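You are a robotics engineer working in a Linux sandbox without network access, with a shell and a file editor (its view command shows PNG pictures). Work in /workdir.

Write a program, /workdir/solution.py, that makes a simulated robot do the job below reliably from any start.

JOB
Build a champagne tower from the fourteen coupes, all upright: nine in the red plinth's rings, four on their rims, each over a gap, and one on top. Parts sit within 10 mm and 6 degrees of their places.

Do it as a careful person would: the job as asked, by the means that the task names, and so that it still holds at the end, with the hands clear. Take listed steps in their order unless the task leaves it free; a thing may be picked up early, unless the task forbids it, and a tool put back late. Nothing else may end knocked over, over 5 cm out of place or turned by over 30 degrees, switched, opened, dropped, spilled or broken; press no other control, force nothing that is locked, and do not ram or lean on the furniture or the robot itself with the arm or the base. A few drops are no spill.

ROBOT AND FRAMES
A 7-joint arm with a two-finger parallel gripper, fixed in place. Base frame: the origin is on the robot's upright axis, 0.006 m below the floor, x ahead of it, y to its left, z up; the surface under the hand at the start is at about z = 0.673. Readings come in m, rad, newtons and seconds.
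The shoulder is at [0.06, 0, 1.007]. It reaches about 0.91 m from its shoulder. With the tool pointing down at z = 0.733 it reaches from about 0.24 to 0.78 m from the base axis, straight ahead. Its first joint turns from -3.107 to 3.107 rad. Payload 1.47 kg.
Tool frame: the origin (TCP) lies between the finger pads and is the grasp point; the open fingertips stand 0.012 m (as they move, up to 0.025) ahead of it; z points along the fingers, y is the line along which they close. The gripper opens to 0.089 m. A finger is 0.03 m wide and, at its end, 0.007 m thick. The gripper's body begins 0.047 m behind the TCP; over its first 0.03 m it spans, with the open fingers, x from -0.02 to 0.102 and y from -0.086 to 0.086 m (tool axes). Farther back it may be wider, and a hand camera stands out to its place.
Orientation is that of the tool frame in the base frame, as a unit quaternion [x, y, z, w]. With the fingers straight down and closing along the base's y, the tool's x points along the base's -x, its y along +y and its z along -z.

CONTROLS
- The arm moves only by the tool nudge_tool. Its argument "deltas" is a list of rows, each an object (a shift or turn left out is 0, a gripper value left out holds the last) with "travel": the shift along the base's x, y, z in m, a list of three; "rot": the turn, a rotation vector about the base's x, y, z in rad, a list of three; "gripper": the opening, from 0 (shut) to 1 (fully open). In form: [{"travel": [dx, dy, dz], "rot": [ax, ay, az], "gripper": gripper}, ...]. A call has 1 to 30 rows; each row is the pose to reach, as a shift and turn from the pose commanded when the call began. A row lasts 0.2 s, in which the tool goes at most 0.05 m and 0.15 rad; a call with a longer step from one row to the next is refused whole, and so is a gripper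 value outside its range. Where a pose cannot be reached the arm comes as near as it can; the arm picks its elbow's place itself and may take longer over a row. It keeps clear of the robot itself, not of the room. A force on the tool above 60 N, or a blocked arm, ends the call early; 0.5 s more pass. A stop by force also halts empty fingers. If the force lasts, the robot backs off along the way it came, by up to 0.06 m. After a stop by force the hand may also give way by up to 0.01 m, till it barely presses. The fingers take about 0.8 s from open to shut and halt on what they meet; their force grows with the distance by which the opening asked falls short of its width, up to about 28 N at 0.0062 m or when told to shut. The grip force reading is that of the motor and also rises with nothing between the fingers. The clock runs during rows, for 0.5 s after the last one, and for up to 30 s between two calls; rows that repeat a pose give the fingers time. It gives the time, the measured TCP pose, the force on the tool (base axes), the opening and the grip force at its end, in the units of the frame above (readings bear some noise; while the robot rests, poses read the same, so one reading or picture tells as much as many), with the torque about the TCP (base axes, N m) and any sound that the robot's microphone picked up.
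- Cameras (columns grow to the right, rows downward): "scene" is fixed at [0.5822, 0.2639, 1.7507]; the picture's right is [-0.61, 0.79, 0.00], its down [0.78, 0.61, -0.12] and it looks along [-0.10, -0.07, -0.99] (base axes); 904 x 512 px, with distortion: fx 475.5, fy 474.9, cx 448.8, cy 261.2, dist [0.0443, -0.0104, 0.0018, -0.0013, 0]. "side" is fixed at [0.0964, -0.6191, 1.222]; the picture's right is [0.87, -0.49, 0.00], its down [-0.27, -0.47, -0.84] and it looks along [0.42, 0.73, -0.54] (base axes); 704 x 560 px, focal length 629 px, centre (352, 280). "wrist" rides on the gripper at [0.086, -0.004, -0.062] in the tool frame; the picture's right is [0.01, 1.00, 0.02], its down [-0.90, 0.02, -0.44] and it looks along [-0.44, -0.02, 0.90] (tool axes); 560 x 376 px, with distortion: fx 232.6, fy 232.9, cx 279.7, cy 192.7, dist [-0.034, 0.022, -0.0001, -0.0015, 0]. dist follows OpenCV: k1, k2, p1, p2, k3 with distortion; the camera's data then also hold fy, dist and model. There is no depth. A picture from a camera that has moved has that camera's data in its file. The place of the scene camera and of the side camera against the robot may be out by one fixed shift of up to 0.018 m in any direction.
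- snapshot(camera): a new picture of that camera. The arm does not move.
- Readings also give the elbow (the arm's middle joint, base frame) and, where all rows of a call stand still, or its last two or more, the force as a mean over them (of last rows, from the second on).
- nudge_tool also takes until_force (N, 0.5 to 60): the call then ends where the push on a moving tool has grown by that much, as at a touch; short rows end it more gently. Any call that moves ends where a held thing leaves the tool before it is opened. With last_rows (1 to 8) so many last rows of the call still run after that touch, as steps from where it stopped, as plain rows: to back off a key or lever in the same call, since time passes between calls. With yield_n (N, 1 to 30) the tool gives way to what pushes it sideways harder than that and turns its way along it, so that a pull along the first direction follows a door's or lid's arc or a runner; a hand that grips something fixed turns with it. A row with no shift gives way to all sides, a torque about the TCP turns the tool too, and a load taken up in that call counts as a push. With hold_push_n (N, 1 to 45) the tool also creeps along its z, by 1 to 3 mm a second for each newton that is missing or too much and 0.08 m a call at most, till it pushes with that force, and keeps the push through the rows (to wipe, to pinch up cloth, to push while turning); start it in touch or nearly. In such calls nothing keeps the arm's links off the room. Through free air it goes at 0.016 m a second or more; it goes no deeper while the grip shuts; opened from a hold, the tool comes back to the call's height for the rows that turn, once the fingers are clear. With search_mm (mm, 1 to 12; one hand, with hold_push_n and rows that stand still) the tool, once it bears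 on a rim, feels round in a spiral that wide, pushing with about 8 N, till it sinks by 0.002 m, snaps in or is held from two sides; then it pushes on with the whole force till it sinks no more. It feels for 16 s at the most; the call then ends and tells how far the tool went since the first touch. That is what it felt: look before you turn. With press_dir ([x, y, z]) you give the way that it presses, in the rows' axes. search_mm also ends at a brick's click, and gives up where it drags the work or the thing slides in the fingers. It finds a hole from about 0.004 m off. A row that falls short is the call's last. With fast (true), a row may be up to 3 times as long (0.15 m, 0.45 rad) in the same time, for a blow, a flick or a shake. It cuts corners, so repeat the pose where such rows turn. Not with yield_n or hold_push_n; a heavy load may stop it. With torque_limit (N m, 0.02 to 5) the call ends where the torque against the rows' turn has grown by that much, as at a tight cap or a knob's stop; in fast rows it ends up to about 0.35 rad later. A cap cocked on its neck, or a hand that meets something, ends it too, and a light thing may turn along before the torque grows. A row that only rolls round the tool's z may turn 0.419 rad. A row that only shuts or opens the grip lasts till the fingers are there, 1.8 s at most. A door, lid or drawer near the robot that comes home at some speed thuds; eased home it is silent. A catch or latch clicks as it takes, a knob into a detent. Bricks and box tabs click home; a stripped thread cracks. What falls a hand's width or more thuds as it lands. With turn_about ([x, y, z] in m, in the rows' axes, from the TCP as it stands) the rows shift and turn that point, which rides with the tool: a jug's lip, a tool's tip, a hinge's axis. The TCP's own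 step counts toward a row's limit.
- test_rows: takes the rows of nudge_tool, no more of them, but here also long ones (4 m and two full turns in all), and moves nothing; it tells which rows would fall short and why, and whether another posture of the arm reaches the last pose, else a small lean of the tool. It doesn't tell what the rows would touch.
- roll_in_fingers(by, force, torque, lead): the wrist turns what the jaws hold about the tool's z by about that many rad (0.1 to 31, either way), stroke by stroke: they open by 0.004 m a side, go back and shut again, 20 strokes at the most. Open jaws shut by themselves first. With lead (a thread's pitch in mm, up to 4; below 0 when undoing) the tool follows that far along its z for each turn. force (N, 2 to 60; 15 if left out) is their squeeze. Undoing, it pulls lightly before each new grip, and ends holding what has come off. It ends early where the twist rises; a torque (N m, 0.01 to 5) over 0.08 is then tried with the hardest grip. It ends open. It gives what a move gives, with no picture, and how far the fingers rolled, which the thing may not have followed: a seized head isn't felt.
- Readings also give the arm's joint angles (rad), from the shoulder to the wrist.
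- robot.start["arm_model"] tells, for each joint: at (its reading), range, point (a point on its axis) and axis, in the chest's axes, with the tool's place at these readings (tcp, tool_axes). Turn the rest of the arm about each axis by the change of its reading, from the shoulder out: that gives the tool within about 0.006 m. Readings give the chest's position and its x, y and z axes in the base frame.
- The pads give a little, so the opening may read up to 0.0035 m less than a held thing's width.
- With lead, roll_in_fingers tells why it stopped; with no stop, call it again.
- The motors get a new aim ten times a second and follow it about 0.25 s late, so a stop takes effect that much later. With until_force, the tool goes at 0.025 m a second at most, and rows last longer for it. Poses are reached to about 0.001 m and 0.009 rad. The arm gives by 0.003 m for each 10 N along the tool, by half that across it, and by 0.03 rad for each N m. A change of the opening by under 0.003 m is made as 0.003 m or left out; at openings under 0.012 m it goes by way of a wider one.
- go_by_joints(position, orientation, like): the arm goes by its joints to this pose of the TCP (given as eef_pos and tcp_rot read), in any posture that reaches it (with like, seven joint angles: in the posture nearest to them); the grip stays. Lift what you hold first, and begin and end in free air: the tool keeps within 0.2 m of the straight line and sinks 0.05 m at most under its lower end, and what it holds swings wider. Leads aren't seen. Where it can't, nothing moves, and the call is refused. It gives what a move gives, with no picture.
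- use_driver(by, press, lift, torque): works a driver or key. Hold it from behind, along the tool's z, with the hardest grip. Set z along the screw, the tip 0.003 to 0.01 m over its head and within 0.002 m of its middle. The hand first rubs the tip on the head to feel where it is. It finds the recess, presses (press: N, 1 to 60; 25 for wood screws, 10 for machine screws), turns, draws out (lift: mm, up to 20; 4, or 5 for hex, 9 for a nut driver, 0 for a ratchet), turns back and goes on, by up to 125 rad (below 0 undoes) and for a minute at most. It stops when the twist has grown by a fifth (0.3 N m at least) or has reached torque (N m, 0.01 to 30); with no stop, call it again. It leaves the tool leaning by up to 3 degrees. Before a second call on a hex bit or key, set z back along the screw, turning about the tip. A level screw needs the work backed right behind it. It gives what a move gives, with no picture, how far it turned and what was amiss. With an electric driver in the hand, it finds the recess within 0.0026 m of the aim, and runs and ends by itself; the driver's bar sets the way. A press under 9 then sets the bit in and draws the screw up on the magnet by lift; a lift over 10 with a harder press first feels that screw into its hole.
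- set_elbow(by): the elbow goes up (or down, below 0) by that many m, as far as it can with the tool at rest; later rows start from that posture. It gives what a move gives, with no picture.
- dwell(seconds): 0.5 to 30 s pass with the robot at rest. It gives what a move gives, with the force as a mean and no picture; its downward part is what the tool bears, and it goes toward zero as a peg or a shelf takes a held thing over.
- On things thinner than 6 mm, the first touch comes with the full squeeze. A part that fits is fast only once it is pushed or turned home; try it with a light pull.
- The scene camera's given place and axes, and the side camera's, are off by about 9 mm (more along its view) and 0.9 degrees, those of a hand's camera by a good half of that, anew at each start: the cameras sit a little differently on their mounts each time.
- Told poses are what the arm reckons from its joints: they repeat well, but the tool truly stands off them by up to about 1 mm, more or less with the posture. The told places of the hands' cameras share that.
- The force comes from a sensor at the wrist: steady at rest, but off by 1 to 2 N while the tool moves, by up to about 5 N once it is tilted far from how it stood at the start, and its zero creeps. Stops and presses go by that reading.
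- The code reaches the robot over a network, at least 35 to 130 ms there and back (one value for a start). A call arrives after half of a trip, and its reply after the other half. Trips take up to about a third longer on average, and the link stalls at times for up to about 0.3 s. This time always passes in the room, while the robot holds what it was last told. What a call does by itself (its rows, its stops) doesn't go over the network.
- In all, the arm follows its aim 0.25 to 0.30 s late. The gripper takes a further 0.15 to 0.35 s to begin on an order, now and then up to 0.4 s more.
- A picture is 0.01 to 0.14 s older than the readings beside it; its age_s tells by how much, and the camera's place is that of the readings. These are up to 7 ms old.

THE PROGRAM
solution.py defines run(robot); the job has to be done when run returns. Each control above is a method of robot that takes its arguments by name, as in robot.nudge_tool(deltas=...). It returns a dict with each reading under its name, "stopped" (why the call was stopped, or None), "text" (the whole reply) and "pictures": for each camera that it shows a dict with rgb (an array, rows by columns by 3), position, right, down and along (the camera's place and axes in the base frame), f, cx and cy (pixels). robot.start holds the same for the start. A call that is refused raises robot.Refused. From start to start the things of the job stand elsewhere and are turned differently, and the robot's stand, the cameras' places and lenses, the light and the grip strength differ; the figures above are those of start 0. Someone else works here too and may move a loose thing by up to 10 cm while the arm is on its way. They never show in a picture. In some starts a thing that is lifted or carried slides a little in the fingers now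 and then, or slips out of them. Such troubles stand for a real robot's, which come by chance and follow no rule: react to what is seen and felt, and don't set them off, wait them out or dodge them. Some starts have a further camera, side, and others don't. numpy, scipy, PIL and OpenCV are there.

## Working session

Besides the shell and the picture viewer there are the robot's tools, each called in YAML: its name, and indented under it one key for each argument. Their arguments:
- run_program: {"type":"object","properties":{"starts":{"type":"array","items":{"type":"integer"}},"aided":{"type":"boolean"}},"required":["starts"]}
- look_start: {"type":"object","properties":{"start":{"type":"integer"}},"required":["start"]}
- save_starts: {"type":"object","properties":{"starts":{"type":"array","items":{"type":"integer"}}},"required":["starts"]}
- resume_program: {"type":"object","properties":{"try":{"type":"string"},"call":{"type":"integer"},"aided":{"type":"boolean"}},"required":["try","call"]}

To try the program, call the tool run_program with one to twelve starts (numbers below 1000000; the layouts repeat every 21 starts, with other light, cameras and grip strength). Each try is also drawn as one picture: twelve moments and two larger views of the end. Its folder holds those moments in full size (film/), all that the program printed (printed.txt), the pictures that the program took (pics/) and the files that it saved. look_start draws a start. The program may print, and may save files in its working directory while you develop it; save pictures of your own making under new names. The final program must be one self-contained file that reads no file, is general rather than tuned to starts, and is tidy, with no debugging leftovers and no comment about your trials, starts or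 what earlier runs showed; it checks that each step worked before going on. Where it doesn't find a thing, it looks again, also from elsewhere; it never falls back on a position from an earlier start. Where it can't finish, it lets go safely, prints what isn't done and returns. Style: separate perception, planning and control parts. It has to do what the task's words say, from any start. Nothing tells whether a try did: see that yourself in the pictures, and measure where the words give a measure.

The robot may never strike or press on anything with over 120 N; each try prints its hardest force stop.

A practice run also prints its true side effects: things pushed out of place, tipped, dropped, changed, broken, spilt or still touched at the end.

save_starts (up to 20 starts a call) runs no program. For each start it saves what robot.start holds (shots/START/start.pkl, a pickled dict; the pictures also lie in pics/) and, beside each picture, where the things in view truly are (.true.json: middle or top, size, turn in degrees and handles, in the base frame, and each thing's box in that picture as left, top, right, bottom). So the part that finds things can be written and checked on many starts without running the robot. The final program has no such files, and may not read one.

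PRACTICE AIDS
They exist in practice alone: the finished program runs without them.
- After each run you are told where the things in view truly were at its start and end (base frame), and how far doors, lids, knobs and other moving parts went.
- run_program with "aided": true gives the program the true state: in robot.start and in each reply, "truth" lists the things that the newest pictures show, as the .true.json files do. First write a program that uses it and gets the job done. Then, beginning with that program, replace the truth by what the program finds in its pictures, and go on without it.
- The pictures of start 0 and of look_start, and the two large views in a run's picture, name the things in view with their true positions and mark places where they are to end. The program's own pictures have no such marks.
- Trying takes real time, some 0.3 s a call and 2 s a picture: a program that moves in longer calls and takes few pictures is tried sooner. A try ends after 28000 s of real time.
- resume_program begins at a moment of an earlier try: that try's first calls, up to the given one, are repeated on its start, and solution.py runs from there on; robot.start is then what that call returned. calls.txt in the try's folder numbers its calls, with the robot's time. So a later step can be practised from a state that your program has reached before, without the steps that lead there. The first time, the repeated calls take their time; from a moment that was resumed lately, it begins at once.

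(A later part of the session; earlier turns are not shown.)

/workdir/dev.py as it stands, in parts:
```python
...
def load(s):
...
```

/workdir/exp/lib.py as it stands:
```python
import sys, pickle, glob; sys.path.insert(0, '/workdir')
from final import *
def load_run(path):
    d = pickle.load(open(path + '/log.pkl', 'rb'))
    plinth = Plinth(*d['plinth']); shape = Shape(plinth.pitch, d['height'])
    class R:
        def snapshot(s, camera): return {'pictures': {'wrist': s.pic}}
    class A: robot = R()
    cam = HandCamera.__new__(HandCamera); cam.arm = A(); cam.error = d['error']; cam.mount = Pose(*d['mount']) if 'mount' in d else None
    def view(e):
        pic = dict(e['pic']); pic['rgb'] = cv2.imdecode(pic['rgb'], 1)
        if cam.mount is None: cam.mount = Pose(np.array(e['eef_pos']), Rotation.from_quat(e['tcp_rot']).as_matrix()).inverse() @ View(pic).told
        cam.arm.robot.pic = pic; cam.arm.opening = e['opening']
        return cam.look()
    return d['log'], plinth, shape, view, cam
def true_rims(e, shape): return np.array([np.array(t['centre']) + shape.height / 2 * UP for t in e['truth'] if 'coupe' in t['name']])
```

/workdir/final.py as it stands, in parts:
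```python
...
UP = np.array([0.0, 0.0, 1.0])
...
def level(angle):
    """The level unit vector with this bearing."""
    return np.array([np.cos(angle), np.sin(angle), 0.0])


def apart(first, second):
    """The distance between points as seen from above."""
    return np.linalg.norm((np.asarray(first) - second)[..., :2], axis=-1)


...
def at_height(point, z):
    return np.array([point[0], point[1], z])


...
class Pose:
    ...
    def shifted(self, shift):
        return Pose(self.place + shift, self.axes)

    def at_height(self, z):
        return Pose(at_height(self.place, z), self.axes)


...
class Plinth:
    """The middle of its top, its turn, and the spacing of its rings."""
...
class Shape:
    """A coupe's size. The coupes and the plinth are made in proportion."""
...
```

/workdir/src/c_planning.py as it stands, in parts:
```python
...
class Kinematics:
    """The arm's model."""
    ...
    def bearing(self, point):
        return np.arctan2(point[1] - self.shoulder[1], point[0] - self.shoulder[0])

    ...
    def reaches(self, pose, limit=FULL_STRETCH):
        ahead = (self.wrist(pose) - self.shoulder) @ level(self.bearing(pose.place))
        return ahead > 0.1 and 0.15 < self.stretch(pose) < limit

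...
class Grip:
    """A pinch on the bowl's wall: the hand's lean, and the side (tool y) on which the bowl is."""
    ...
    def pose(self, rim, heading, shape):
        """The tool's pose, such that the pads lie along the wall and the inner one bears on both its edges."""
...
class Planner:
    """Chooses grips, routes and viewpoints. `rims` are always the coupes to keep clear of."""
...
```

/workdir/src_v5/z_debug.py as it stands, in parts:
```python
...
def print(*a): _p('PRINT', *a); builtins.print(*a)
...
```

run_program:
  starts: [112,113,114,115,116,117,118,119,120,121,122,123]
  aided: false

```text
start 112: the program ran to its end; ended at 982 s after 682 calls; force stops 0; side effects: none; picture: runs/029_start112/film.png
truly, at the start (base frame, m): red plinth middle [0.474, 0.386, 0.824], turned -143.0 degrees; champagne coupe middle [0.137, 0.403, 0.867], turned -179.0 degrees; champagne coupe middle [0.415, 0.017, 0.867], turned -134.0 degrees; champagne coupe middle [0.354, 0.195, 0.867], turned -89.0 degrees; champagne coupe middle [0.244, 0.283, 0.867], turned -117.0 degrees; champagne coupe middle [0.215, 0.471, 0.867], turned -178.0 degrees; champagne coupe middle [0.715, 0.195, 0.867], turned 167.0 degrees; champagne coupe middle [0.097, 0.566, 0.867], turned 130.0 degrees; champagne coupe middle [0.543, -0.19, 0.867], turned -43.0 degrees; champagne coupe middle [0.142, 0.744, 0.867], turned -158.0 degrees; champagne coupe middle [0.571, 0.108, 0.867], turned 56.0 degrees; champagne coupe middle [0.195, 0.661, 0.867], turned -41.0 degrees; champagne coupe middle [0.719, 0.009, 0.867], turned 111.0 degrees; champagne coupe middle [0.018, 0.653, 0.867], turned 44.0 degrees; champagne coupe middle [0.656, -0.144, 0.867], turned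 -70.0 degrees
truly, at the end (base frame, m): red plinth middle [0.474, 0.386, 0.824], turned -143.0 degrees; champagne coupe middle [0.466, 0.326, 0.988], turned 100.0 degrees; champagne coupe middle [0.474, 0.385, 1.092], turned -3.0 degrees; champagne coupe middle [0.593, 0.367, 0.885], turned -179.0 degrees; champagne coupe middle [0.475, 0.386, 0.885], turned -134.0 degrees; champagne coupe middle [0.526, 0.317, 0.885], turned 143.0 degrees; champagne coupe middle [0.542, 0.435, 0.885], turned -130.0 degrees; champagne coupe middle [0.534, 0.377, 0.988], turned 60.0 degrees; champagne coupe middle [0.414, 0.394, 0.988], turned 77.0 degrees; champagne coupe middle [0.492, 0.504, 0.885], turned 158.0 degrees; champagne coupe middle [0.483, 0.445, 0.988], turned 142.0 degrees; champagne coupe middle [0.424, 0.454, 0.885], turned -146.0 degrees; champagne coupe middle [0.355, 0.404, 0.885], turned 77.0 degrees; champagne coupe middle [0.407, 0.334, 0.885], turned 81.0 degrees; champagne coupe middle [0.457, 0.267, 0.885], turned 17.0 degrees
The tower stands.

start 113: the program ran to its end; ended at 1093 s after 784 calls; force stops 0; side effects: none; picture: runs/029_start113/film.png
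truly, at the start (base frame, m): red plinth middle [0.454, 0.294, 0.8], turned 1.0 degrees; champagne coupe middle [0.273, 0.466, 0.839], turned 142.0 degrees; champagne coupe middle [0.259, 0.195, 0.839], turned 159.0 degrees; champagne coupe middle [0.385, 0.488, 0.839], turned 1.0 degrees; champagne coupe middle [0.444, 0.063, 0.839], turned -82.0 degrees; champagne coupe middle [0.678, 0.409, 0.839], turned 69.0 degrees; champagne coupe middle [0.575, 0.033, 0.839], turned 19.0 degrees; champagne coupe middle [0.314, 0.579, 0.839], turned -86.0 degrees; champagne coupe middle [0.341, 0.092, 0.839], turned -133.0 degrees; champagne coupe middle [0.423, 0.628, 0.839], turned -92.0 degrees; champagne coupe middle [0.325, -0.042, 0.839], turned 105.0 degrees; champagne coupe middle [0.586, 0.703, 0.839], turned 16.0 degrees; champagne coupe middle [0.451, -0.071, 0.839], turned 76.0 degrees; champagne coupe middle [0.532, 0.49, 0.839], turned 159.0 degrees; champagne coupe middle [0.553, -0.072, 0.839], turned 66.0 degrees
truly, at the end (base frame, m): red plinth middle [0.454, 0.294, 0.8], turned 1.0 degrees; champagne coupe middle [0.456, 0.208, 0.854], turned 83.0 degrees; champagne coupe middle [0.454, 0.293, 0.854], turned 141.0 degrees; champagne coupe middle [0.54, 0.21, 0.854], turned 1.0 degrees; champagne coupe middle [0.37, 0.292, 0.854], turned -67.0 degrees; champagne coupe middle [0.538, 0.379, 0.854], turned 72.0 degrees; champagne coupe middle [0.496, 0.337, 0.946], turned 53.0 degrees; champagne coupe middle [0.369, 0.379, 0.854], turned -130.0 degrees; champagne coupe middle [0.372, 0.207, 0.854], turned -120.0 degrees; champagne coupe middle [0.54, 0.295, 0.854], turned -122.0 degrees; champagne coupe middle [0.497, 0.252, 0.946], turned 145.0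 degrees; champagne coupe middle [0.564, 0.773, 0.839], turned 12.0 degrees; champagne coupe middle [0.413, 0.25, 0.946], turned 123.0 degrees; champagne coupe middle [0.453, 0.38, 0.854], turned 69.0 degrees; champagne coupe middle [0.411, 0.336, 0.946], turned 118.0 degrees
Looking again: a coupe is not where it was.
Looking again: no coupe can be brought to the next place.
Looking again: no coupe can be brought to the next place.
Looking again: no coupe can be brought to the next place.
Not done: no coupe can be brought to the next place. The tower lacks 1 of its 14 coupes (0 fallen over, 0 not found).

start 114: the program ran to its end; ended at 927 s after 606 calls; force stops 0; side effects: none; picture: runs/029_start114/film.png
truly, at the start (base frame, m): red plinth middle [0.502, 0.137, 0.767], turned -86.0 degrees; champagne coupe middle [0.424, 0.421, 0.805], turned -151.0 degrees; champagne coupe middle [0.287, -0.189, 0.805], turned -50.0 degrees; champagne coupe middle [0.285, 0.305, 0.805], turned 113.0 degrees; champagne coupe middle [0.326, -0.098, 0.805], turned -75.0 degrees; champagne coupe middle [0.758, 0.355, 0.805], turned -85.0 degrees; champagne coupe middle [0.584, -0.063, 0.805], turned -29.0 degrees; champagne coupe middle [0.35, 0.555, 0.805], turned 138.0 degrees; champagne coupe middle [0.268, 0.094, 0.805], turned 141.0 degrees; champagne coupe middle [0.561, 0.384, 0.805], turned -165.0 degrees; champagne coupe middle [0.719, 0.098, 0.805], turned -159.0 degrees; champagne coupe middle [0.599, 0.633, 0.805], turned 36.0 degrees; champagne coupe middle [0.648, -0.246, 0.805], turned 47.0 degrees; champagne coupe middle [0.562, 0.509, 0.805], turned -27.0 degrees; champagne coupe middle [0.49, -0.307, 0.805], turned -101.0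 degrees
truly, at the end (base frame, m): red plinth middle [0.502, 0.137, 0.767], turned -86.0 degrees; champagne coupe middle [0.413, 0.131, 0.82], turned 179.0 degrees; champagne coupe middle [0.501, 0.137, 1.003], turned 6.0 degrees; champagne coupe middle [0.549, 0.095, 0.911], turned 101.0 degrees; champagne coupe middle [0.459, 0.088, 0.911], turned 7.0 degrees; champagne coupe middle [0.586, 0.231, 0.82], turned -106.0 degrees; champagne coupe middle [0.507, 0.047, 0.82], turned -16.0 degrees; champagne coupe middle [0.544, 0.184, 0.911], turned 73.0 degrees; champagne coupe middle [0.407, 0.221, 0.82], turned -173.0 degrees; champagne coupe middle [0.502, 0.136, 0.82], turned -136.0 degrees; champagne coupe middle [0.496, 0.225, 0.82], turned -101.0 degrees; champagne coupe middle [0.59, 0.143, 0.82], turned 8.0 degrees; champagne coupe middle [0.418, 0.041, 0.82], turned 106.0 degrees; champagne coupe middle [0.597, 0.053, 0.82], turned 22.0 degrees; champagne coupe middle [0.455, 0.179, 0.911], turned -40.0 degrees
The tower stands.

start 115: the program ran to its end; ended at 952 s after 663 calls; force stops 0; side effects: none; picture: runs/029_start115/film.png
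truly, at the start (base frame, m): red plinth middle [0.535, 0.001, 0.742], turned -170.0 degrees; champagne coupe middle [0.34, 0.093, 0.781], turned 27.0 degrees; champagne coupe middle [0.41, -0.204, 0.781], turned 168.0 degrees; champagne coupe middle [0.649, 0.339, 0.781], turned 148.0 degrees; champagne coupe middle [0.335, -0.119, 0.781], turned -103.0 degrees; champagne coupe middle [0.383, 0.476, 0.781], turned -55.0 degrees; champagne coupe middle [0.562, -0.193, 0.781], turned -94.0 degrees; champagne coupe middle [0.238, 0.33, 0.781], turned 78.0 degrees; champagne coupe middle [0.381, -0.364, 0.781], turned -45.0 degrees; champagne coupe middle [0.287, 0.204, 0.781], turned -113.0 degrees; champagne coupe middle [0.472, -0.336, 0.781], turned 58.0 degrees; champagne coupe middle [0.548, 0.248, 0.781], turned 110.0 degrees; champagne coupe middle [0.639, -0.316, 0.781], turned -52.0 degrees; champagne coupe middle [0.24, 0.429, 0.781], turned 2.0 degrees; champagne coupe middle [0.601, -0.427, 0.781], turned 31.0 degrees
truly, at the end (base frame, m): red plinth middle [0.535, 0.001, 0.742], turned -170.0 degrees; champagne coupe middle [0.523, 0.072, 0.797], turned 16.0 degrees; champagne coupe middle [0.479, -0.08, 0.797], turned -171.0 degrees; champagne coupe middle [0.619, -0.058, 0.797], turned -165.0 degrees; champagne coupe middle [0.465, -0.01, 0.797], turned -80.0 degrees; champagne coupe middle [0.452, 0.06, 0.797], turned -102.0 degrees; champagne coupe middle [0.605, 0.014, 0.797], turned -71.0 degrees; champagne coupe middle [0.495, 0.03, 0.89], turned 23.0 degrees; champagne coupe middle [0.563, 0.042, 0.89], turned 7.0 degrees; champagne coupe middle [0.535, 0.001, 0.984], turned -155.0 degrees; champagne coupe middle [0.577, -0.027, 0.89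], turned 94.0 degrees; champagne coupe middle [0.548, -0.068, 0.797], turned 76.0 degrees; champagne coupe middle [0.536, 0.002, 0.797], turned -73.0 degrees; champagne coupe middle [0.506, -0.04, 0.89], turned -70.0 degrees; champagne coupe middle [0.591, 0.084, 0.797], turned -13.0 degrees
The tower stands.

start 116: the program ran to its end; ended at 897 s after 624 calls; force stops 0; side effects: none; picture: runs/029_start116/film.png
truly, at the start (base frame, m): red plinth middle [0.514, 0.233, 0.768], turned -93.0 degrees; champagne coupe middle [0.32, 0.143, 0.811], turned 61.0 degrees; champagne coupe middle [0.372, -0.007, 0.811], turned -171.0 degrees; champagne coupe middle [0.291, 0.365, 0.811], turned -56.0 degrees; champagne coupe middle [0.501, 0.006, 0.811], turned -78.0 degrees; champagne coupe middle [0.733, 0.392, 0.811], turned 90.0 degrees; champagne coupe middle [0.669, 0.051, 0.811], turned -65.0 degrees; champagne coupe middle [0.313, 0.494, 0.811], turned 171.0 degrees; champagne coupe middle [0.38, -0.157, 0.811], turned -40.0 degrees; champagne coupe middle [0.336, 0.675, 0.811], turned 120.0 degrees; champagne coupe middle [0.548, -0.095, 0.811], turned 178.0 degrees; champagne coupe middle [0.508, 0.523, 0.811], turned -167.0 degrees; champagne coupe middle [0.659, -0.138, 0.811], turned -141.0 degrees; champagne coupe middle [0.522, 0.699, 0.811], turned 142.0 degrees; champagne coupe middle [0.509, -0.199, 0.811], turned -44.0 degrees
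truly, at the end (base frame, m): red plinth middle [0.514, 0.233, 0.768], turned -93.0 degrees; champagne coupe middle [0.436, 0.318, 0.828], turned 73.0 degrees; champagne coupe middle [0.553, 0.191, 0.93], turned -148.0 degrees; champagne coupe middle [0.433, 0.236, 0.828], turned -82.0 degrees; champagne coupe middle [0.51, 0.151, 0.828], turned -61.0 degrees; champagne coupe middle [0.597, 0.31, 0.828], turned 85.0 degrees; champagne coupe middle [0.514, 0.233, 0.828], turned -38.0 degrees; champagne coupe middle [0.556, 0.271, 0.93], turned 138.0 degrees; champagne coupe middle [0.514, 0.233, 1.032], turned 13.0 degrees; champagne coupe middle [0.517, 0.314, 0.828], turned 87.0 degrees; champagne coupe middle [0.475, 0.275, 0.93], turned -137.0 degrees; champagne coupe middle [0.592, 0.148, 0.828], turned -113.0 degrees; champagne coupe middle [0.429, 0.155, 0.828], turned -96.0 degrees; champagne coupe middle [0.594, 0.231, 0.828], turned 110.0 degrees; champagne coupe middle [0.471, 0.195, 0.93], turned 6.0 degrees
The tower stands.

start 117: the program ran to its end; ended at 988 s after 679 calls; force stops 0; side effects: none; picture: runs/029_start117/film.png
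truly, at the start (base frame, m): red plinth middle [0.4, 0.165, 0.839], turned 50.0 degrees; champagne coupe middle [0.166, 0.237, 0.887], turned 25.0 degrees; champagne coupe middle [0.457, -0.073, 0.887], turned 152.0 degrees; champagne coupe middle [0.295, 0.345, 0.887], turned -74.0 degrees; champagne coupe middle [0.638, 0.3, 0.887], turned -156.0 degrees; champagne coupe middle [0.471, 0.359, 0.887], turned 164.0 degrees; champagne coupe middle [0.629, 0.096, 0.887], turned 50.0 degrees; champagne coupe middle [0.102, 0.323, 0.887], turned 133.0 degrees; champagne coupe middle [0.611, -0.17, 0.887], turned 96.0 degrees; champagne coupe middle [0.204, 0.615, 0.887], turned 80.0 degrees; champagne coupe middle [0.591, -0.019, 0.887], turned 137.0 degrees; champagne coupe middle [0.327, 0.457, 0.887], turned 37.0 degrees; champagne coupe middle [0.75, 0.196, 0.887], turned 45.0 degrees; champagne coupe middle [0.014, 0.474, 0.887], turned -155.0 degrees; champagne coupe middle [0.744, -0.034, 0.887], turned -21.0 degrees
truly, at the end (base frame, m): red plinth middle [0.4, 0.165, 0.839], turned 50.0 degrees; champagne coupe middle [0.279, 0.154, 0.906], turned -14.0 degrees; champagne coupe middle [0.461, 0.17, 1.021], turned -175.0 degrees; champagne coupe middle [0.333, 0.22, 0.906], turned -90.0 degrees; champagne coupe middle [0.455, 0.23, 0.906], turned -161.0 degrees; champagne coupe middle [0.466, 0.109, 0.906], turned 137.0 degrees; champagne coupe middle [0.399, 0.164, 0.906], turned 74.0 degrees; champagne coupe middle [0.4, 0.165, 1.135], turned 77.0 degrees; champagne coupe middle [0.394, 0.226, 1.021], turned 125.0 degrees; champagne coupe middle [0.405, 0.104, 1.021], turned 108.0 degrees; champagne coupe middle [0.411, 0.044, 0.906], turned 143.0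 degrees; champagne coupe middle [0.344, 0.099, 0.906], turned 8.0 degrees; champagne coupe middle [0.52, 0.176, 0.906], turned 48.0 degrees; champagne coupe middle [0.339, 0.158, 1.021], turned 139.0 degrees; champagne coupe middle [0.389, 0.285, 0.906], turned -15.0 degrees
Looking again: a coupe is not where it was.
The tower stands.

start 118: the program ran to its end; ended at 1031 s after 686 calls; force stops 0; side effects: none; picture: runs/029_start118/film.png
truly, at the start (base frame, m): red plinth middle [0.463, 0.15, 0.796], turned -90.0 degrees; champagne coupe middle [0.252, 0.4, 0.842], turned -166.0 degrees; champagne coupe middle [0.356, -0.055, 0.842], turned 170.0 degrees; champagne coupe middle [0.359, 0.344, 0.842], turned -148.0 degrees; champagne coupe middle [0.284, -0.179, 0.842], turned -29.0 degrees; champagne coupe middle [0.549, 0.337, 0.842], turned -160.0 degrees; champagne coupe middle [0.705, 0.18, 0.842], turned 128.0 degrees; champagne coupe middle [0.416, 0.717, 0.842], turned 169.0 degrees; champagne coupe middle [0.712, -0.156, 0.842], turned 175.0 degrees; champagne coupe middle [0.727, 0.419, 0.842], turned 151.0 degrees; champagne coupe middle [0.571, -0.306, 0.842], turned 82.0 degrees; champagne coupe middle [0.577, 0.6, 0.842], turned 46.0 degrees; champagne coupe middle [0.392, -0.198, 0.842], turned 133.0 degrees; champagne coupe middle [0.372, 0.48, 0.842], turned -6.0 degrees; champagne coupe middle [0.32, -0.307, 0.842], turned 143.0 degrees
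truly, at the end (base frame, m): red plinth middle [0.463, 0.15, 0.796], turned -90.0 degrees; champagne coupe middle [0.506, 0.11, 0.97], turned 144.0 degrees; champagne coupe middle [0.384, 0.068, 0.86], turned -168.0 degrees; champagne coupe middle [0.38, 0.232, 0.86], turned -160.0 degrees; champagne coupe middle [0.422, 0.192, 0.97], turned 38.0 degrees; champagne coupe middle [0.462, 0.151, 0.86], turned -153.0 degrees; champagne coupe middle [0.462, 0.233, 0.86], turned 54.0 degrees; champagne coupe middle [0.546, 0.069, 0.86], turned 123.0 degrees; champagne coupe middle [0.465, 0.068, 0.86], turned -73.0 degrees; champagne coupe middle [0.543, 0.233, 0.86], turned 149.0 degrees; champagne coupe middle [0.504, 0.192, 0.97], turned 128.0 degrees; champagne coupe middle [0.544, 0.15, 0.86], turned 10.0 degrees; champagne coupe middle [0.463, 0.151, 1.08], turned -176.0 degrees; champagne coupe middle [0.383, 0.15, 0.86], turned -39.0 degrees; champagne coupe middle [0.424, 0.109, 0.97], turned -151.0 degrees
The tower stands.

start 119: the program ran to its end; ended at 941 s after 657 calls; force stops 0; side effects: none; picture: runs/029_start119/film.png
truly, at the start (base frame, m): red plinth middle [0.522, 0.263, 0.722], turned -77.0 degrees; champagne coupe middle [0.344, 0.421, 0.763], turned -57.0 degrees; champagne coupe middle [0.374, 0.044, 0.763], turned 10.0 degrees; champagne coupe middle [0.455, 0.437, 0.763], turned -87.0 degrees; champagne coupe middle [0.605, -0.24, 0.763], turned 70.0 degrees; champagne coupe middle [0.711, 0.361, 0.763], turned -141.0 degrees; champagne coupe middle [0.558, -0.099, 0.763], turned -103.0 degrees; champagne coupe middle [0.312, 0.556, 0.763], turned 89.0 degrees; champagne coupe middle [0.392, -0.058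, 0.763], turned 145.0 degrees; champagne coupe middle [0.459, 0.568, 0.763], turned -93.0 degrees; champagne coupe middle [0.579, 0.016, 0.763], turned -139.0 degrees; champagne coupe middle [0.658, 0.598, 0.763], turned -67.0 degrees; champagne coupe middle [0.689, -0.054, 0.763], turned 37.0 degrees; champagne coupe middle [0.428, 0.689, 0.763], turned -89.0 degrees; champagne coupe middle [0.432, -0.2, 0.763], turned -20.0 degrees
truly, at the end (base frame, m): red plinth middle [0.522, 0.263, 0.722], turned -77.0 degrees; champagne coupe middle [0.539, 0.191, 0.779], turned -91.0 degrees; champagne coupe middle [0.451, 0.248, 0.779], turned 64.0 degrees; champagne coupe middle [0.523, 0.264, 0.779], turned -135.0 degrees; champagne coupe middle [0.567, 0.236, 0.877], turned 119.0 degrees; champagne coupe middle [0.594, 0.279, 0.779], turned -144.0 degrees; champagne coupe middle [0.477, 0.292, 0.877], turned -57.0 degrees; champagne coupe middle [0.55, 0.308, 0.877], turned 56.0 degrees; champagne coupe middle [0.522, 0.263, 0.974], turned -176.0 degrees; champagne coupe middle [0.506, 0.337, 0.779], turned 162.0 degrees; champagne coupe middle [0.434, 0.32, 0.779], turned -98.0 degrees; champagne coupe middle [0.579, 0.353, 0.779], turned -74.0 degrees; champagne coupe middle [0.467, 0.175, 0.779], turned 94.0 degrees; champagne coupe middle [0.61, 0.207, 0.779], turned -135.0 degrees; champagne coupe middle [0.494, 0.219, 0.877], turned 33.0 degrees
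The tower stands.

start 120: the program ran to its end; ended at 908 s after 654 calls; force stops 0; side effects: none; picture: runs/029_start120/film.png
truly, at the start (base frame, m): red plinth middle [0.571, 0.158, 0.647], turned -82.0 degrees; champagne coupe middle [0.388, 0.328, 0.685], turned 99.0 degrees; champagne coupe middle [0.423, -0.034, 0.685], turned 16.0 degrees; champagne coupe middle [0.493, 0.329, 0.685], turned 6.0 degrees; champagne coupe middle [0.565, -0.048, 0.685], turned -85.0 degrees; champagne coupe middle [0.657, 0.366, 0.685], turned -175.0 degrees; champagne coupe middle [0.743, -0.014, 0.685], turned 107.0 degrees; champagne coupe middle [0.401, 0.534, 0.685], turned 64.0 degrees; champagne coupe middle [0.448, -0.156, 0.685], turned 128.0 degrees; champagne coupe middle [0.46, 0.414, 0.685], turned -3.0 degrees; champagne coupe middle [0.554, -0.167, 0.685], turned -75.0 degrees; champagne coupe middle [0.657, 0.515, 0.685], turned -11.0 degrees; champagne coupe middle [0.672, -0.214, 0.685], turned -83.0 degrees; champagne coupe middle [0.531, 0.621, 0.685], turned -8.0 degrees; champagne coupe middle [0.538, -0.298, 0.685], turned -164.0 degrees
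truly, at the end (base frame, m): red plinth middle [0.571, 0.158, 0.647], turned -82.0 degrees; champagne coupe middle [0.489, 0.145, 0.7], turned 42.0 degrees; champagne coupe middle [0.502, 0.065, 0.7], turned 29.0 degrees; champagne coupe middle [0.571, 0.156, 0.7], turned -66.0 degrees; champagne coupe middle [0.582, 0.077, 0.7], turned -71.0 degrees; champagne coupe middle [0.662, 0.089, 0.7], turned 153.0 degrees; champagne coupe middle [0.557, 0.238, 0.7], turned -166.0 degrees; champagne coupe middle [0.616, 0.124, 0.791], turned 49.0 degrees; champagne coupe middle [0.57, 0.159, 0.882], turned 169.0 degrees; champagne coupe middle [0.477, 0.227, 0.7], turned -20.0 degrees; champagne coupe middle [0.536, 0.111, 0.791], turned -43.0 degrees; champagne coupe middle [0.639, 0.25, 0.7], turned -49.0 degrees; champagne coupe middle [0.604, 0.204, 0.791], turned -82.0 degrees; champagne coupe middle [0.652, 0.171, 0.7], turned -35.0 degrees; champagne coupe middle [0.523, 0.192, 0.791], turned -108.0 degrees
The tower stands.

start 121: the program ran to its end; ended at 956 s after 681 calls; force stops 0; side effects: none; picture: runs/029_start121/film.png
truly, at the start (base frame, m): red plinth middle [0.491, 0.184, 0.799], turned -48.0 degrees; champagne coupe middle [0.361, 0.324, 0.836], turned -58.0 degrees; champagne coupe middle [0.537, -0.045, 0.836], turned 139.0 degrees; champagne coupe middle [0.363, 0.063, 0.836], turned 132.0 degrees; champagne coupe middle [0.638, 0.048, 0.836], turned 128.0 degrees; champagne coupe middle [0.552, 0.383, 0.836], turned -175.0 degrees; champagne coupe middle [0.764, 0.279, 0.836], turned 73.0 degrees; champagne coupe middle [0.202, 0.365, 0.836], turned 76.0 degrees; champagne coupe middle [0.787, -0.097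, 0.836], turned -147.0 degrees; champagne coupe middle [0.292, 0.535, 0.836], turned -67.0 degrees; champagne coupe middle [0.631, -0.151, 0.836], turned -10.0 degrees; champagne coupe middle [0.567, 0.488, 0.836], turned -106.0 degrees; champagne coupe middle [0.713, -0.04, 0.836], turned 10.0 degrees; champagne coupe middle [0.161, 0.521, 0.836], turned -150.0 degrees; champagne coupe middle [0.714, -0.284, 0.836], turned -61.0 degrees
truly, at the end (base frame, m): red plinth middle [0.491, 0.184, 0.799], turned -48.0 degrees; champagne coupe middle [0.384, 0.191, 0.851], turned -73.0 degrees; champagne coupe middle [0.543, 0.18, 0.942], turned 166.0 degrees; champagne coupe middle [0.433, 0.134, 0.851], turned 138.0 degrees; champagne coupe middle [0.44, 0.24, 0.851], turned 178.0 degrees; champagne coupe middle [0.54, 0.128, 0.851], turned 135.0 degrees; champagne coupe middle [0.595, 0.177, 0.851], turned 70.0 degrees; champagne coupe middle [0.489, 0.184, 1.032], turned 29.0 degrees; champagne coupe middle [0.547, 0.234, 0.851], turned -112.0 degrees; champagne coupe middle [0.488, 0.13, 0.942], turned -116.0 degrees; champagne coupe middle [0.493, 0.236, 0.942], turned 32.0 degrees; champagne coupe middle [0.496, 0.29, 0.851], turned 157.0 degrees; champagne coupe middle [0.484, 0.077, 0.851], turned 92.0 degrees; champagne coupe middle [0.436, 0.187, 0.942], turned 157.0 degrees; champagne coupe middle [0.49, 0.185, 0.851], turned -105.0 degrees
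The tower stands.

start 122: the program ran to its end; ended at 952 s after 655 calls; force stops 0; side effects: none; picture: runs/029_start122/film.png
truly, at the start (base frame, m): red plinth middle [0.348, 0.322, 0.771], turned 46.0 degrees; champagne coupe middle [0.354, 0.634, 0.808], turned 50.0 degrees; champagne coupe middle [0.49, 0.117, 0.808], turned 154.0 degrees; champagne coupe middle [0.223, 0.457, 0.808], turned -40.0 degrees; champagne coupe middle [0.538, 0.504, 0.808], turned 101.0 degrees; champagne coupe middle [0.445, 0.555, 0.808], turned 151.0 degrees; champagne coupe middle [0.688, 0.17, 0.808], turned 126.0 degrees; champagne coupe middle [0.027, 0.484, 0.808], turned 166.0 degrees; champagne coupe middle [0.574, -0.031, 0.808], turned -33.0 degrees; champagne coupe middle [0.224, 0.722, 0.808], turned -126.0 degrees; champagne coupe middle [0.633, 0.063, 0.808], turned -29.0 degrees; champagne coupe middle [0.265, 0.573, 0.808], turned 4.0 degrees; champagne coupe middle [0.576, 0.224, 0.808], turned -58.0 degrees; champagne coupe middle [0.164, 0.632, 0.808], turned -25.0 degrees; champagne coupe middle [0.791, 0.014, 0.808], turned 2.0 degrees
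truly, at the end (base frame, m): red plinth middle [0.348, 0.322, 0.771], turned 46.0 degrees; champagne coupe middle [0.292, 0.377, 0.823], turned -45.0 degrees; champagne coupe middle [0.404, 0.321, 0.912], turned -179.0 degrees; champagne coupe middle [0.237, 0.321, 0.823], turned -49.0 degrees; champagne coupe middle [0.348, 0.431, 0.823], turned -160.0 degrees; champagne coupe middle [0.402, 0.377, 0.823], turned 143.0 degrees; champagne coupe middle [0.348, 0.377, 0.912], turned 125.0 degrees; champagne coupe middle [0.349, 0.322, 1.0], turned 120.0 degrees; champagne coupe middle [0.348, 0.266, 0.912], turned 13.0 degrees; champagne coupe middle [0.458, 0.322, 0.823], turned -166.0 degrees; champagne coupe middle [0.293, 0.323, 0.912], turned 21.0 degrees; champagne coupe middle [0.348, 0.322, 0.823], turned 42.0 degrees; champagne coupe middle [0.348, 0.212, 0.823], turned -44.0 degrees; champagne coupe middle [0.292, 0.267, 0.823], turned -27.0 degrees; champagne coupe middle [0.403, 0.267, 0.823], turned -49.0 degrees
Looking again: the fingers did not get hold of the bowl's wall.
The tower stands.

start 123: the program ran to its end; ended at 947 s after 646 calls; force stops 0; side effects: none; picture: runs/029_start123/film.png
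truly, at the start (base frame, m): red plinth middle [0.463, 0.01, 0.753], turned -84.0 degrees; champagne coupe middle [0.31, 0.322, 0.794], turned 178.0 degrees; champagne coupe middle [0.32, -0.211, 0.794], turned -76.0 degrees; champagne coupe middle [0.465, 0.244, 0.794], turned -81.0 degrees; champagne coupe middle [0.344, -0.516, 0.794], turned 130.0 degrees; champagne coupe middle [0.65, 0.4, 0.794], turned -50.0 degrees; champagne coupe middle [0.722, 0.003, 0.794], turned -19.0 degrees; champagne coupe middle [0.236, 0.057, 0.794], turned -90.0 degrees; champagne coupe middle [0.472, -0.217, 0.794], turned -83.0 degrees; champagne coupe middle [0.711, 0.188, 0.794], turned -92.0 degrees; champagne coupe middle [0.615, -0.262, 0.794], turned -97.0 degrees; champagne coupe middle [0.488, 0.374, 0.794], turned 172.0 degrees; champagne coupe middle [0.63, -0.364, 0.794], turned -73.0 degrees; champagne coupe middle [0.334, 0.549, 0.794], turned -180.0 degrees; champagne coupe middle [0.477, -0.492, 0.794], turned 174.0 degrees
truly, at the end (base frame, m): red plinth middle [0.463, 0.01, 0.753], turned -84.0 degrees; champagne coupe middle [0.463, 0.011, 1.008], turned 128.0 degrees; champagne coupe middle [0.513, -0.031, 0.909], turned -41.0 degrees; champagne coupe middle [0.362, 0.091, 0.81], turned -96.0 degrees; champagne coupe middle [0.412, 0.052, 0.909], turned -159.0 degrees; champagne coupe middle [0.555, 0.02, 0.81], turned 139.0 degrees; champagne coupe middle [0.563, -0.071, 0.81], turned -75.0 degrees; champagne coupe middle [0.472, -0.081, 0.81], turned -179.0 degrees; champagne coupe middle [0.381, -0.09, 0.81], turned -71.0 degrees; champagne coupe middle [0.544, 0.111, 0.81], turned -166.0 degrees; champagne coupe middle [0.461, 0.01, 0.81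], turned -21.0 degrees; champagne coupe middle [0.372, -0.001, 0.81], turned 88.0 degrees; champagne coupe middle [0.454, 0.1, 0.81], turned 34.0 degrees; champagne coupe middle [0.422, -0.04, 0.909], turned 98.0 degrees; champagne coupe middle [0.504, 0.06, 0.909], turned -168.0 degrees
Looking again: a coupe is not where it was.
The tower stands.
```

```bash
cd /workdir; cat > exp/far.py <<'E'
import sys, time, json; sys.path.insert(0, '/workdir/exp')
from lib import *
def world(s):
    st = pickle.load(open(f'/workdir/shots/{s}/start.pkl', 'rb')); tr = json.load(open(f'/workdir/shots/{s}/pics/000_scene.true.json'))['things']
    pl = next(t for t in tr if 'plinth' in t['name']); cs = [t for t in tr if 'coupe' in t['name']]; H = cs[0]['size'][2]
    P = Plinth(np.array(pl['centre']) + H / 12 * UP, np.radians(pl['yaw']), 0.303 * pl['size'][0]); sh = Shape(P.pitch, H)
    rims = [np.array(t['centre']) + H / 2 * UP for t in cs]; K = Kinematics(st)
    return st, K, P, sh, rims, Planner(K, sh, rims[0][2])
if __name__ == '__main__':
    for s in range(21):
        st, K, P, sh, rims, PL = world(s); far = max(rims, key=lambda r: apart(r, K.shoulder)); b = K.bearing(far); out = []
        for lean, lift in ((56, sh.height + 0.03), (56, 0.05), (65, sh.height + 0.03), (65, 0.05), (72, 0.05)):
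            g = Grip(np.radians(lean), 1)
            ok = [r for r in np.arange(0.8, 1.05, 0.003) if all(K.reaches(g.pose(at_height(K.shoulder + r * level(b), far[2]), b, sh).shifted(z * UP)) for z in (0, lift))]
            out.append('%.3f' % max(ok, default=0))
        print(s, 'rim z %.3f' % far[2], 'farthest', np.round(sorted(apart(np.array(rims), K.shoulder))[-3:], 3), 'limits', out)
E
python3 exp/far.py; grep -n -B3 -A3 -i 'stop\|force' runs/029_start122/calls.txt | head -20; ls runs/029_start122/pics | wc -l
```

```text
0 rim z 0.768 farthest [0.719 0.729 0.797] limits ['0.869', '0.869', '0.863', '0.863', '0.845']
1 rim z 0.978 farthest [0.681 0.691 0.715] limits ['0.860', '0.881', '0.872', '0.887', '0.881']
2 rim z 0.700 farthest [0.595 0.64  0.701] limits ['0.851', '0.851', '0.836', '0.836', '0.815']
3 rim z 0.788 farthest [0.795 0.806 0.84 ] limits ['0.875', '0.875', '0.869', '0.869', '0.851']
4 rim z 0.883 farthest [0.74  0.787 0.832] limits ['0.881', '0.887', '0.884', '0.884', '0.872']
5 rim z 0.930 farthest [0.715 0.766 0.794] limits ['0.872', '0.887', '0.884', '0.890', '0.881']
6 rim z 0.797 farthest [0.715 0.722 0.751] limits ['0.878', '0.878', '0.872', '0.872', '0.854']
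7 rim z 0.919 farthest [0.675 0.683 0.748] limits ['0.878', '0.887', '0.887', '0.890', '0.881']
8 rim z 0.885 farthest [0.725 0.741 0.878] limits ['0.884', '0.890', '0.890', '0.890', '0.878']
9 rim z 0.851 farthest [0.715 0.783 0.831] limits ['0.887', '0.887', '0.884', '0.884', '0.872']
10 rim z 0.828 farthest [0.66  0.68  0.689] limits ['0.884', '0.884', '0.878', '0.878', '0.866']
11 rim z 0.862 farthest [0.729 0.779 0.838] limits ['0.887', '0.887', '0.884', '0.884', '0.869']
12 rim z 0.945 farthest [0.651 0.685 0.717] limits ['0.869', '0.884', '0.878', '0.890', '0.878']
13 rim z 0.897 farthest [0.788 0.792 0.8  ] limits ['0.881', '0.887', '0.887', '0.887', '0.875']
14 rim z 0.811 farthest [0.744 0.781 0.846] limits ['0.878', '0.878', '0.875', '0.875', '0.860']
15 rim z 0.731 farthest [0.7   0.779 0.788] limits ['0.860', '0.860', '0.848', '0.848', '0.830']
16 rim z 0.881 farthest [0.712 0.733 0.757] limits ['0.887', '0.890', '0.890', '0.890', '0.878']
17 rim z 0.853 farthest [0.699 0.731 0.74 ] limits ['0.887', '0.887', '0.884', '0.884', '0.872']
18 rim z 0.844 farthest [0.676 0.678 0.713] limits ['0.884', '0.884', '0.881', '0.881', '0.866']
19 rim z 0.957 farthest [0.661 0.766 0.826] limits ['0.866', '0.884', '0.878', '0.890', '0.881']
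20 rim z 0.761 farthest [0.665 0.733 0.772] limits ['0.869', '0.869', '0.860', '0.860', '0.842']
304
```

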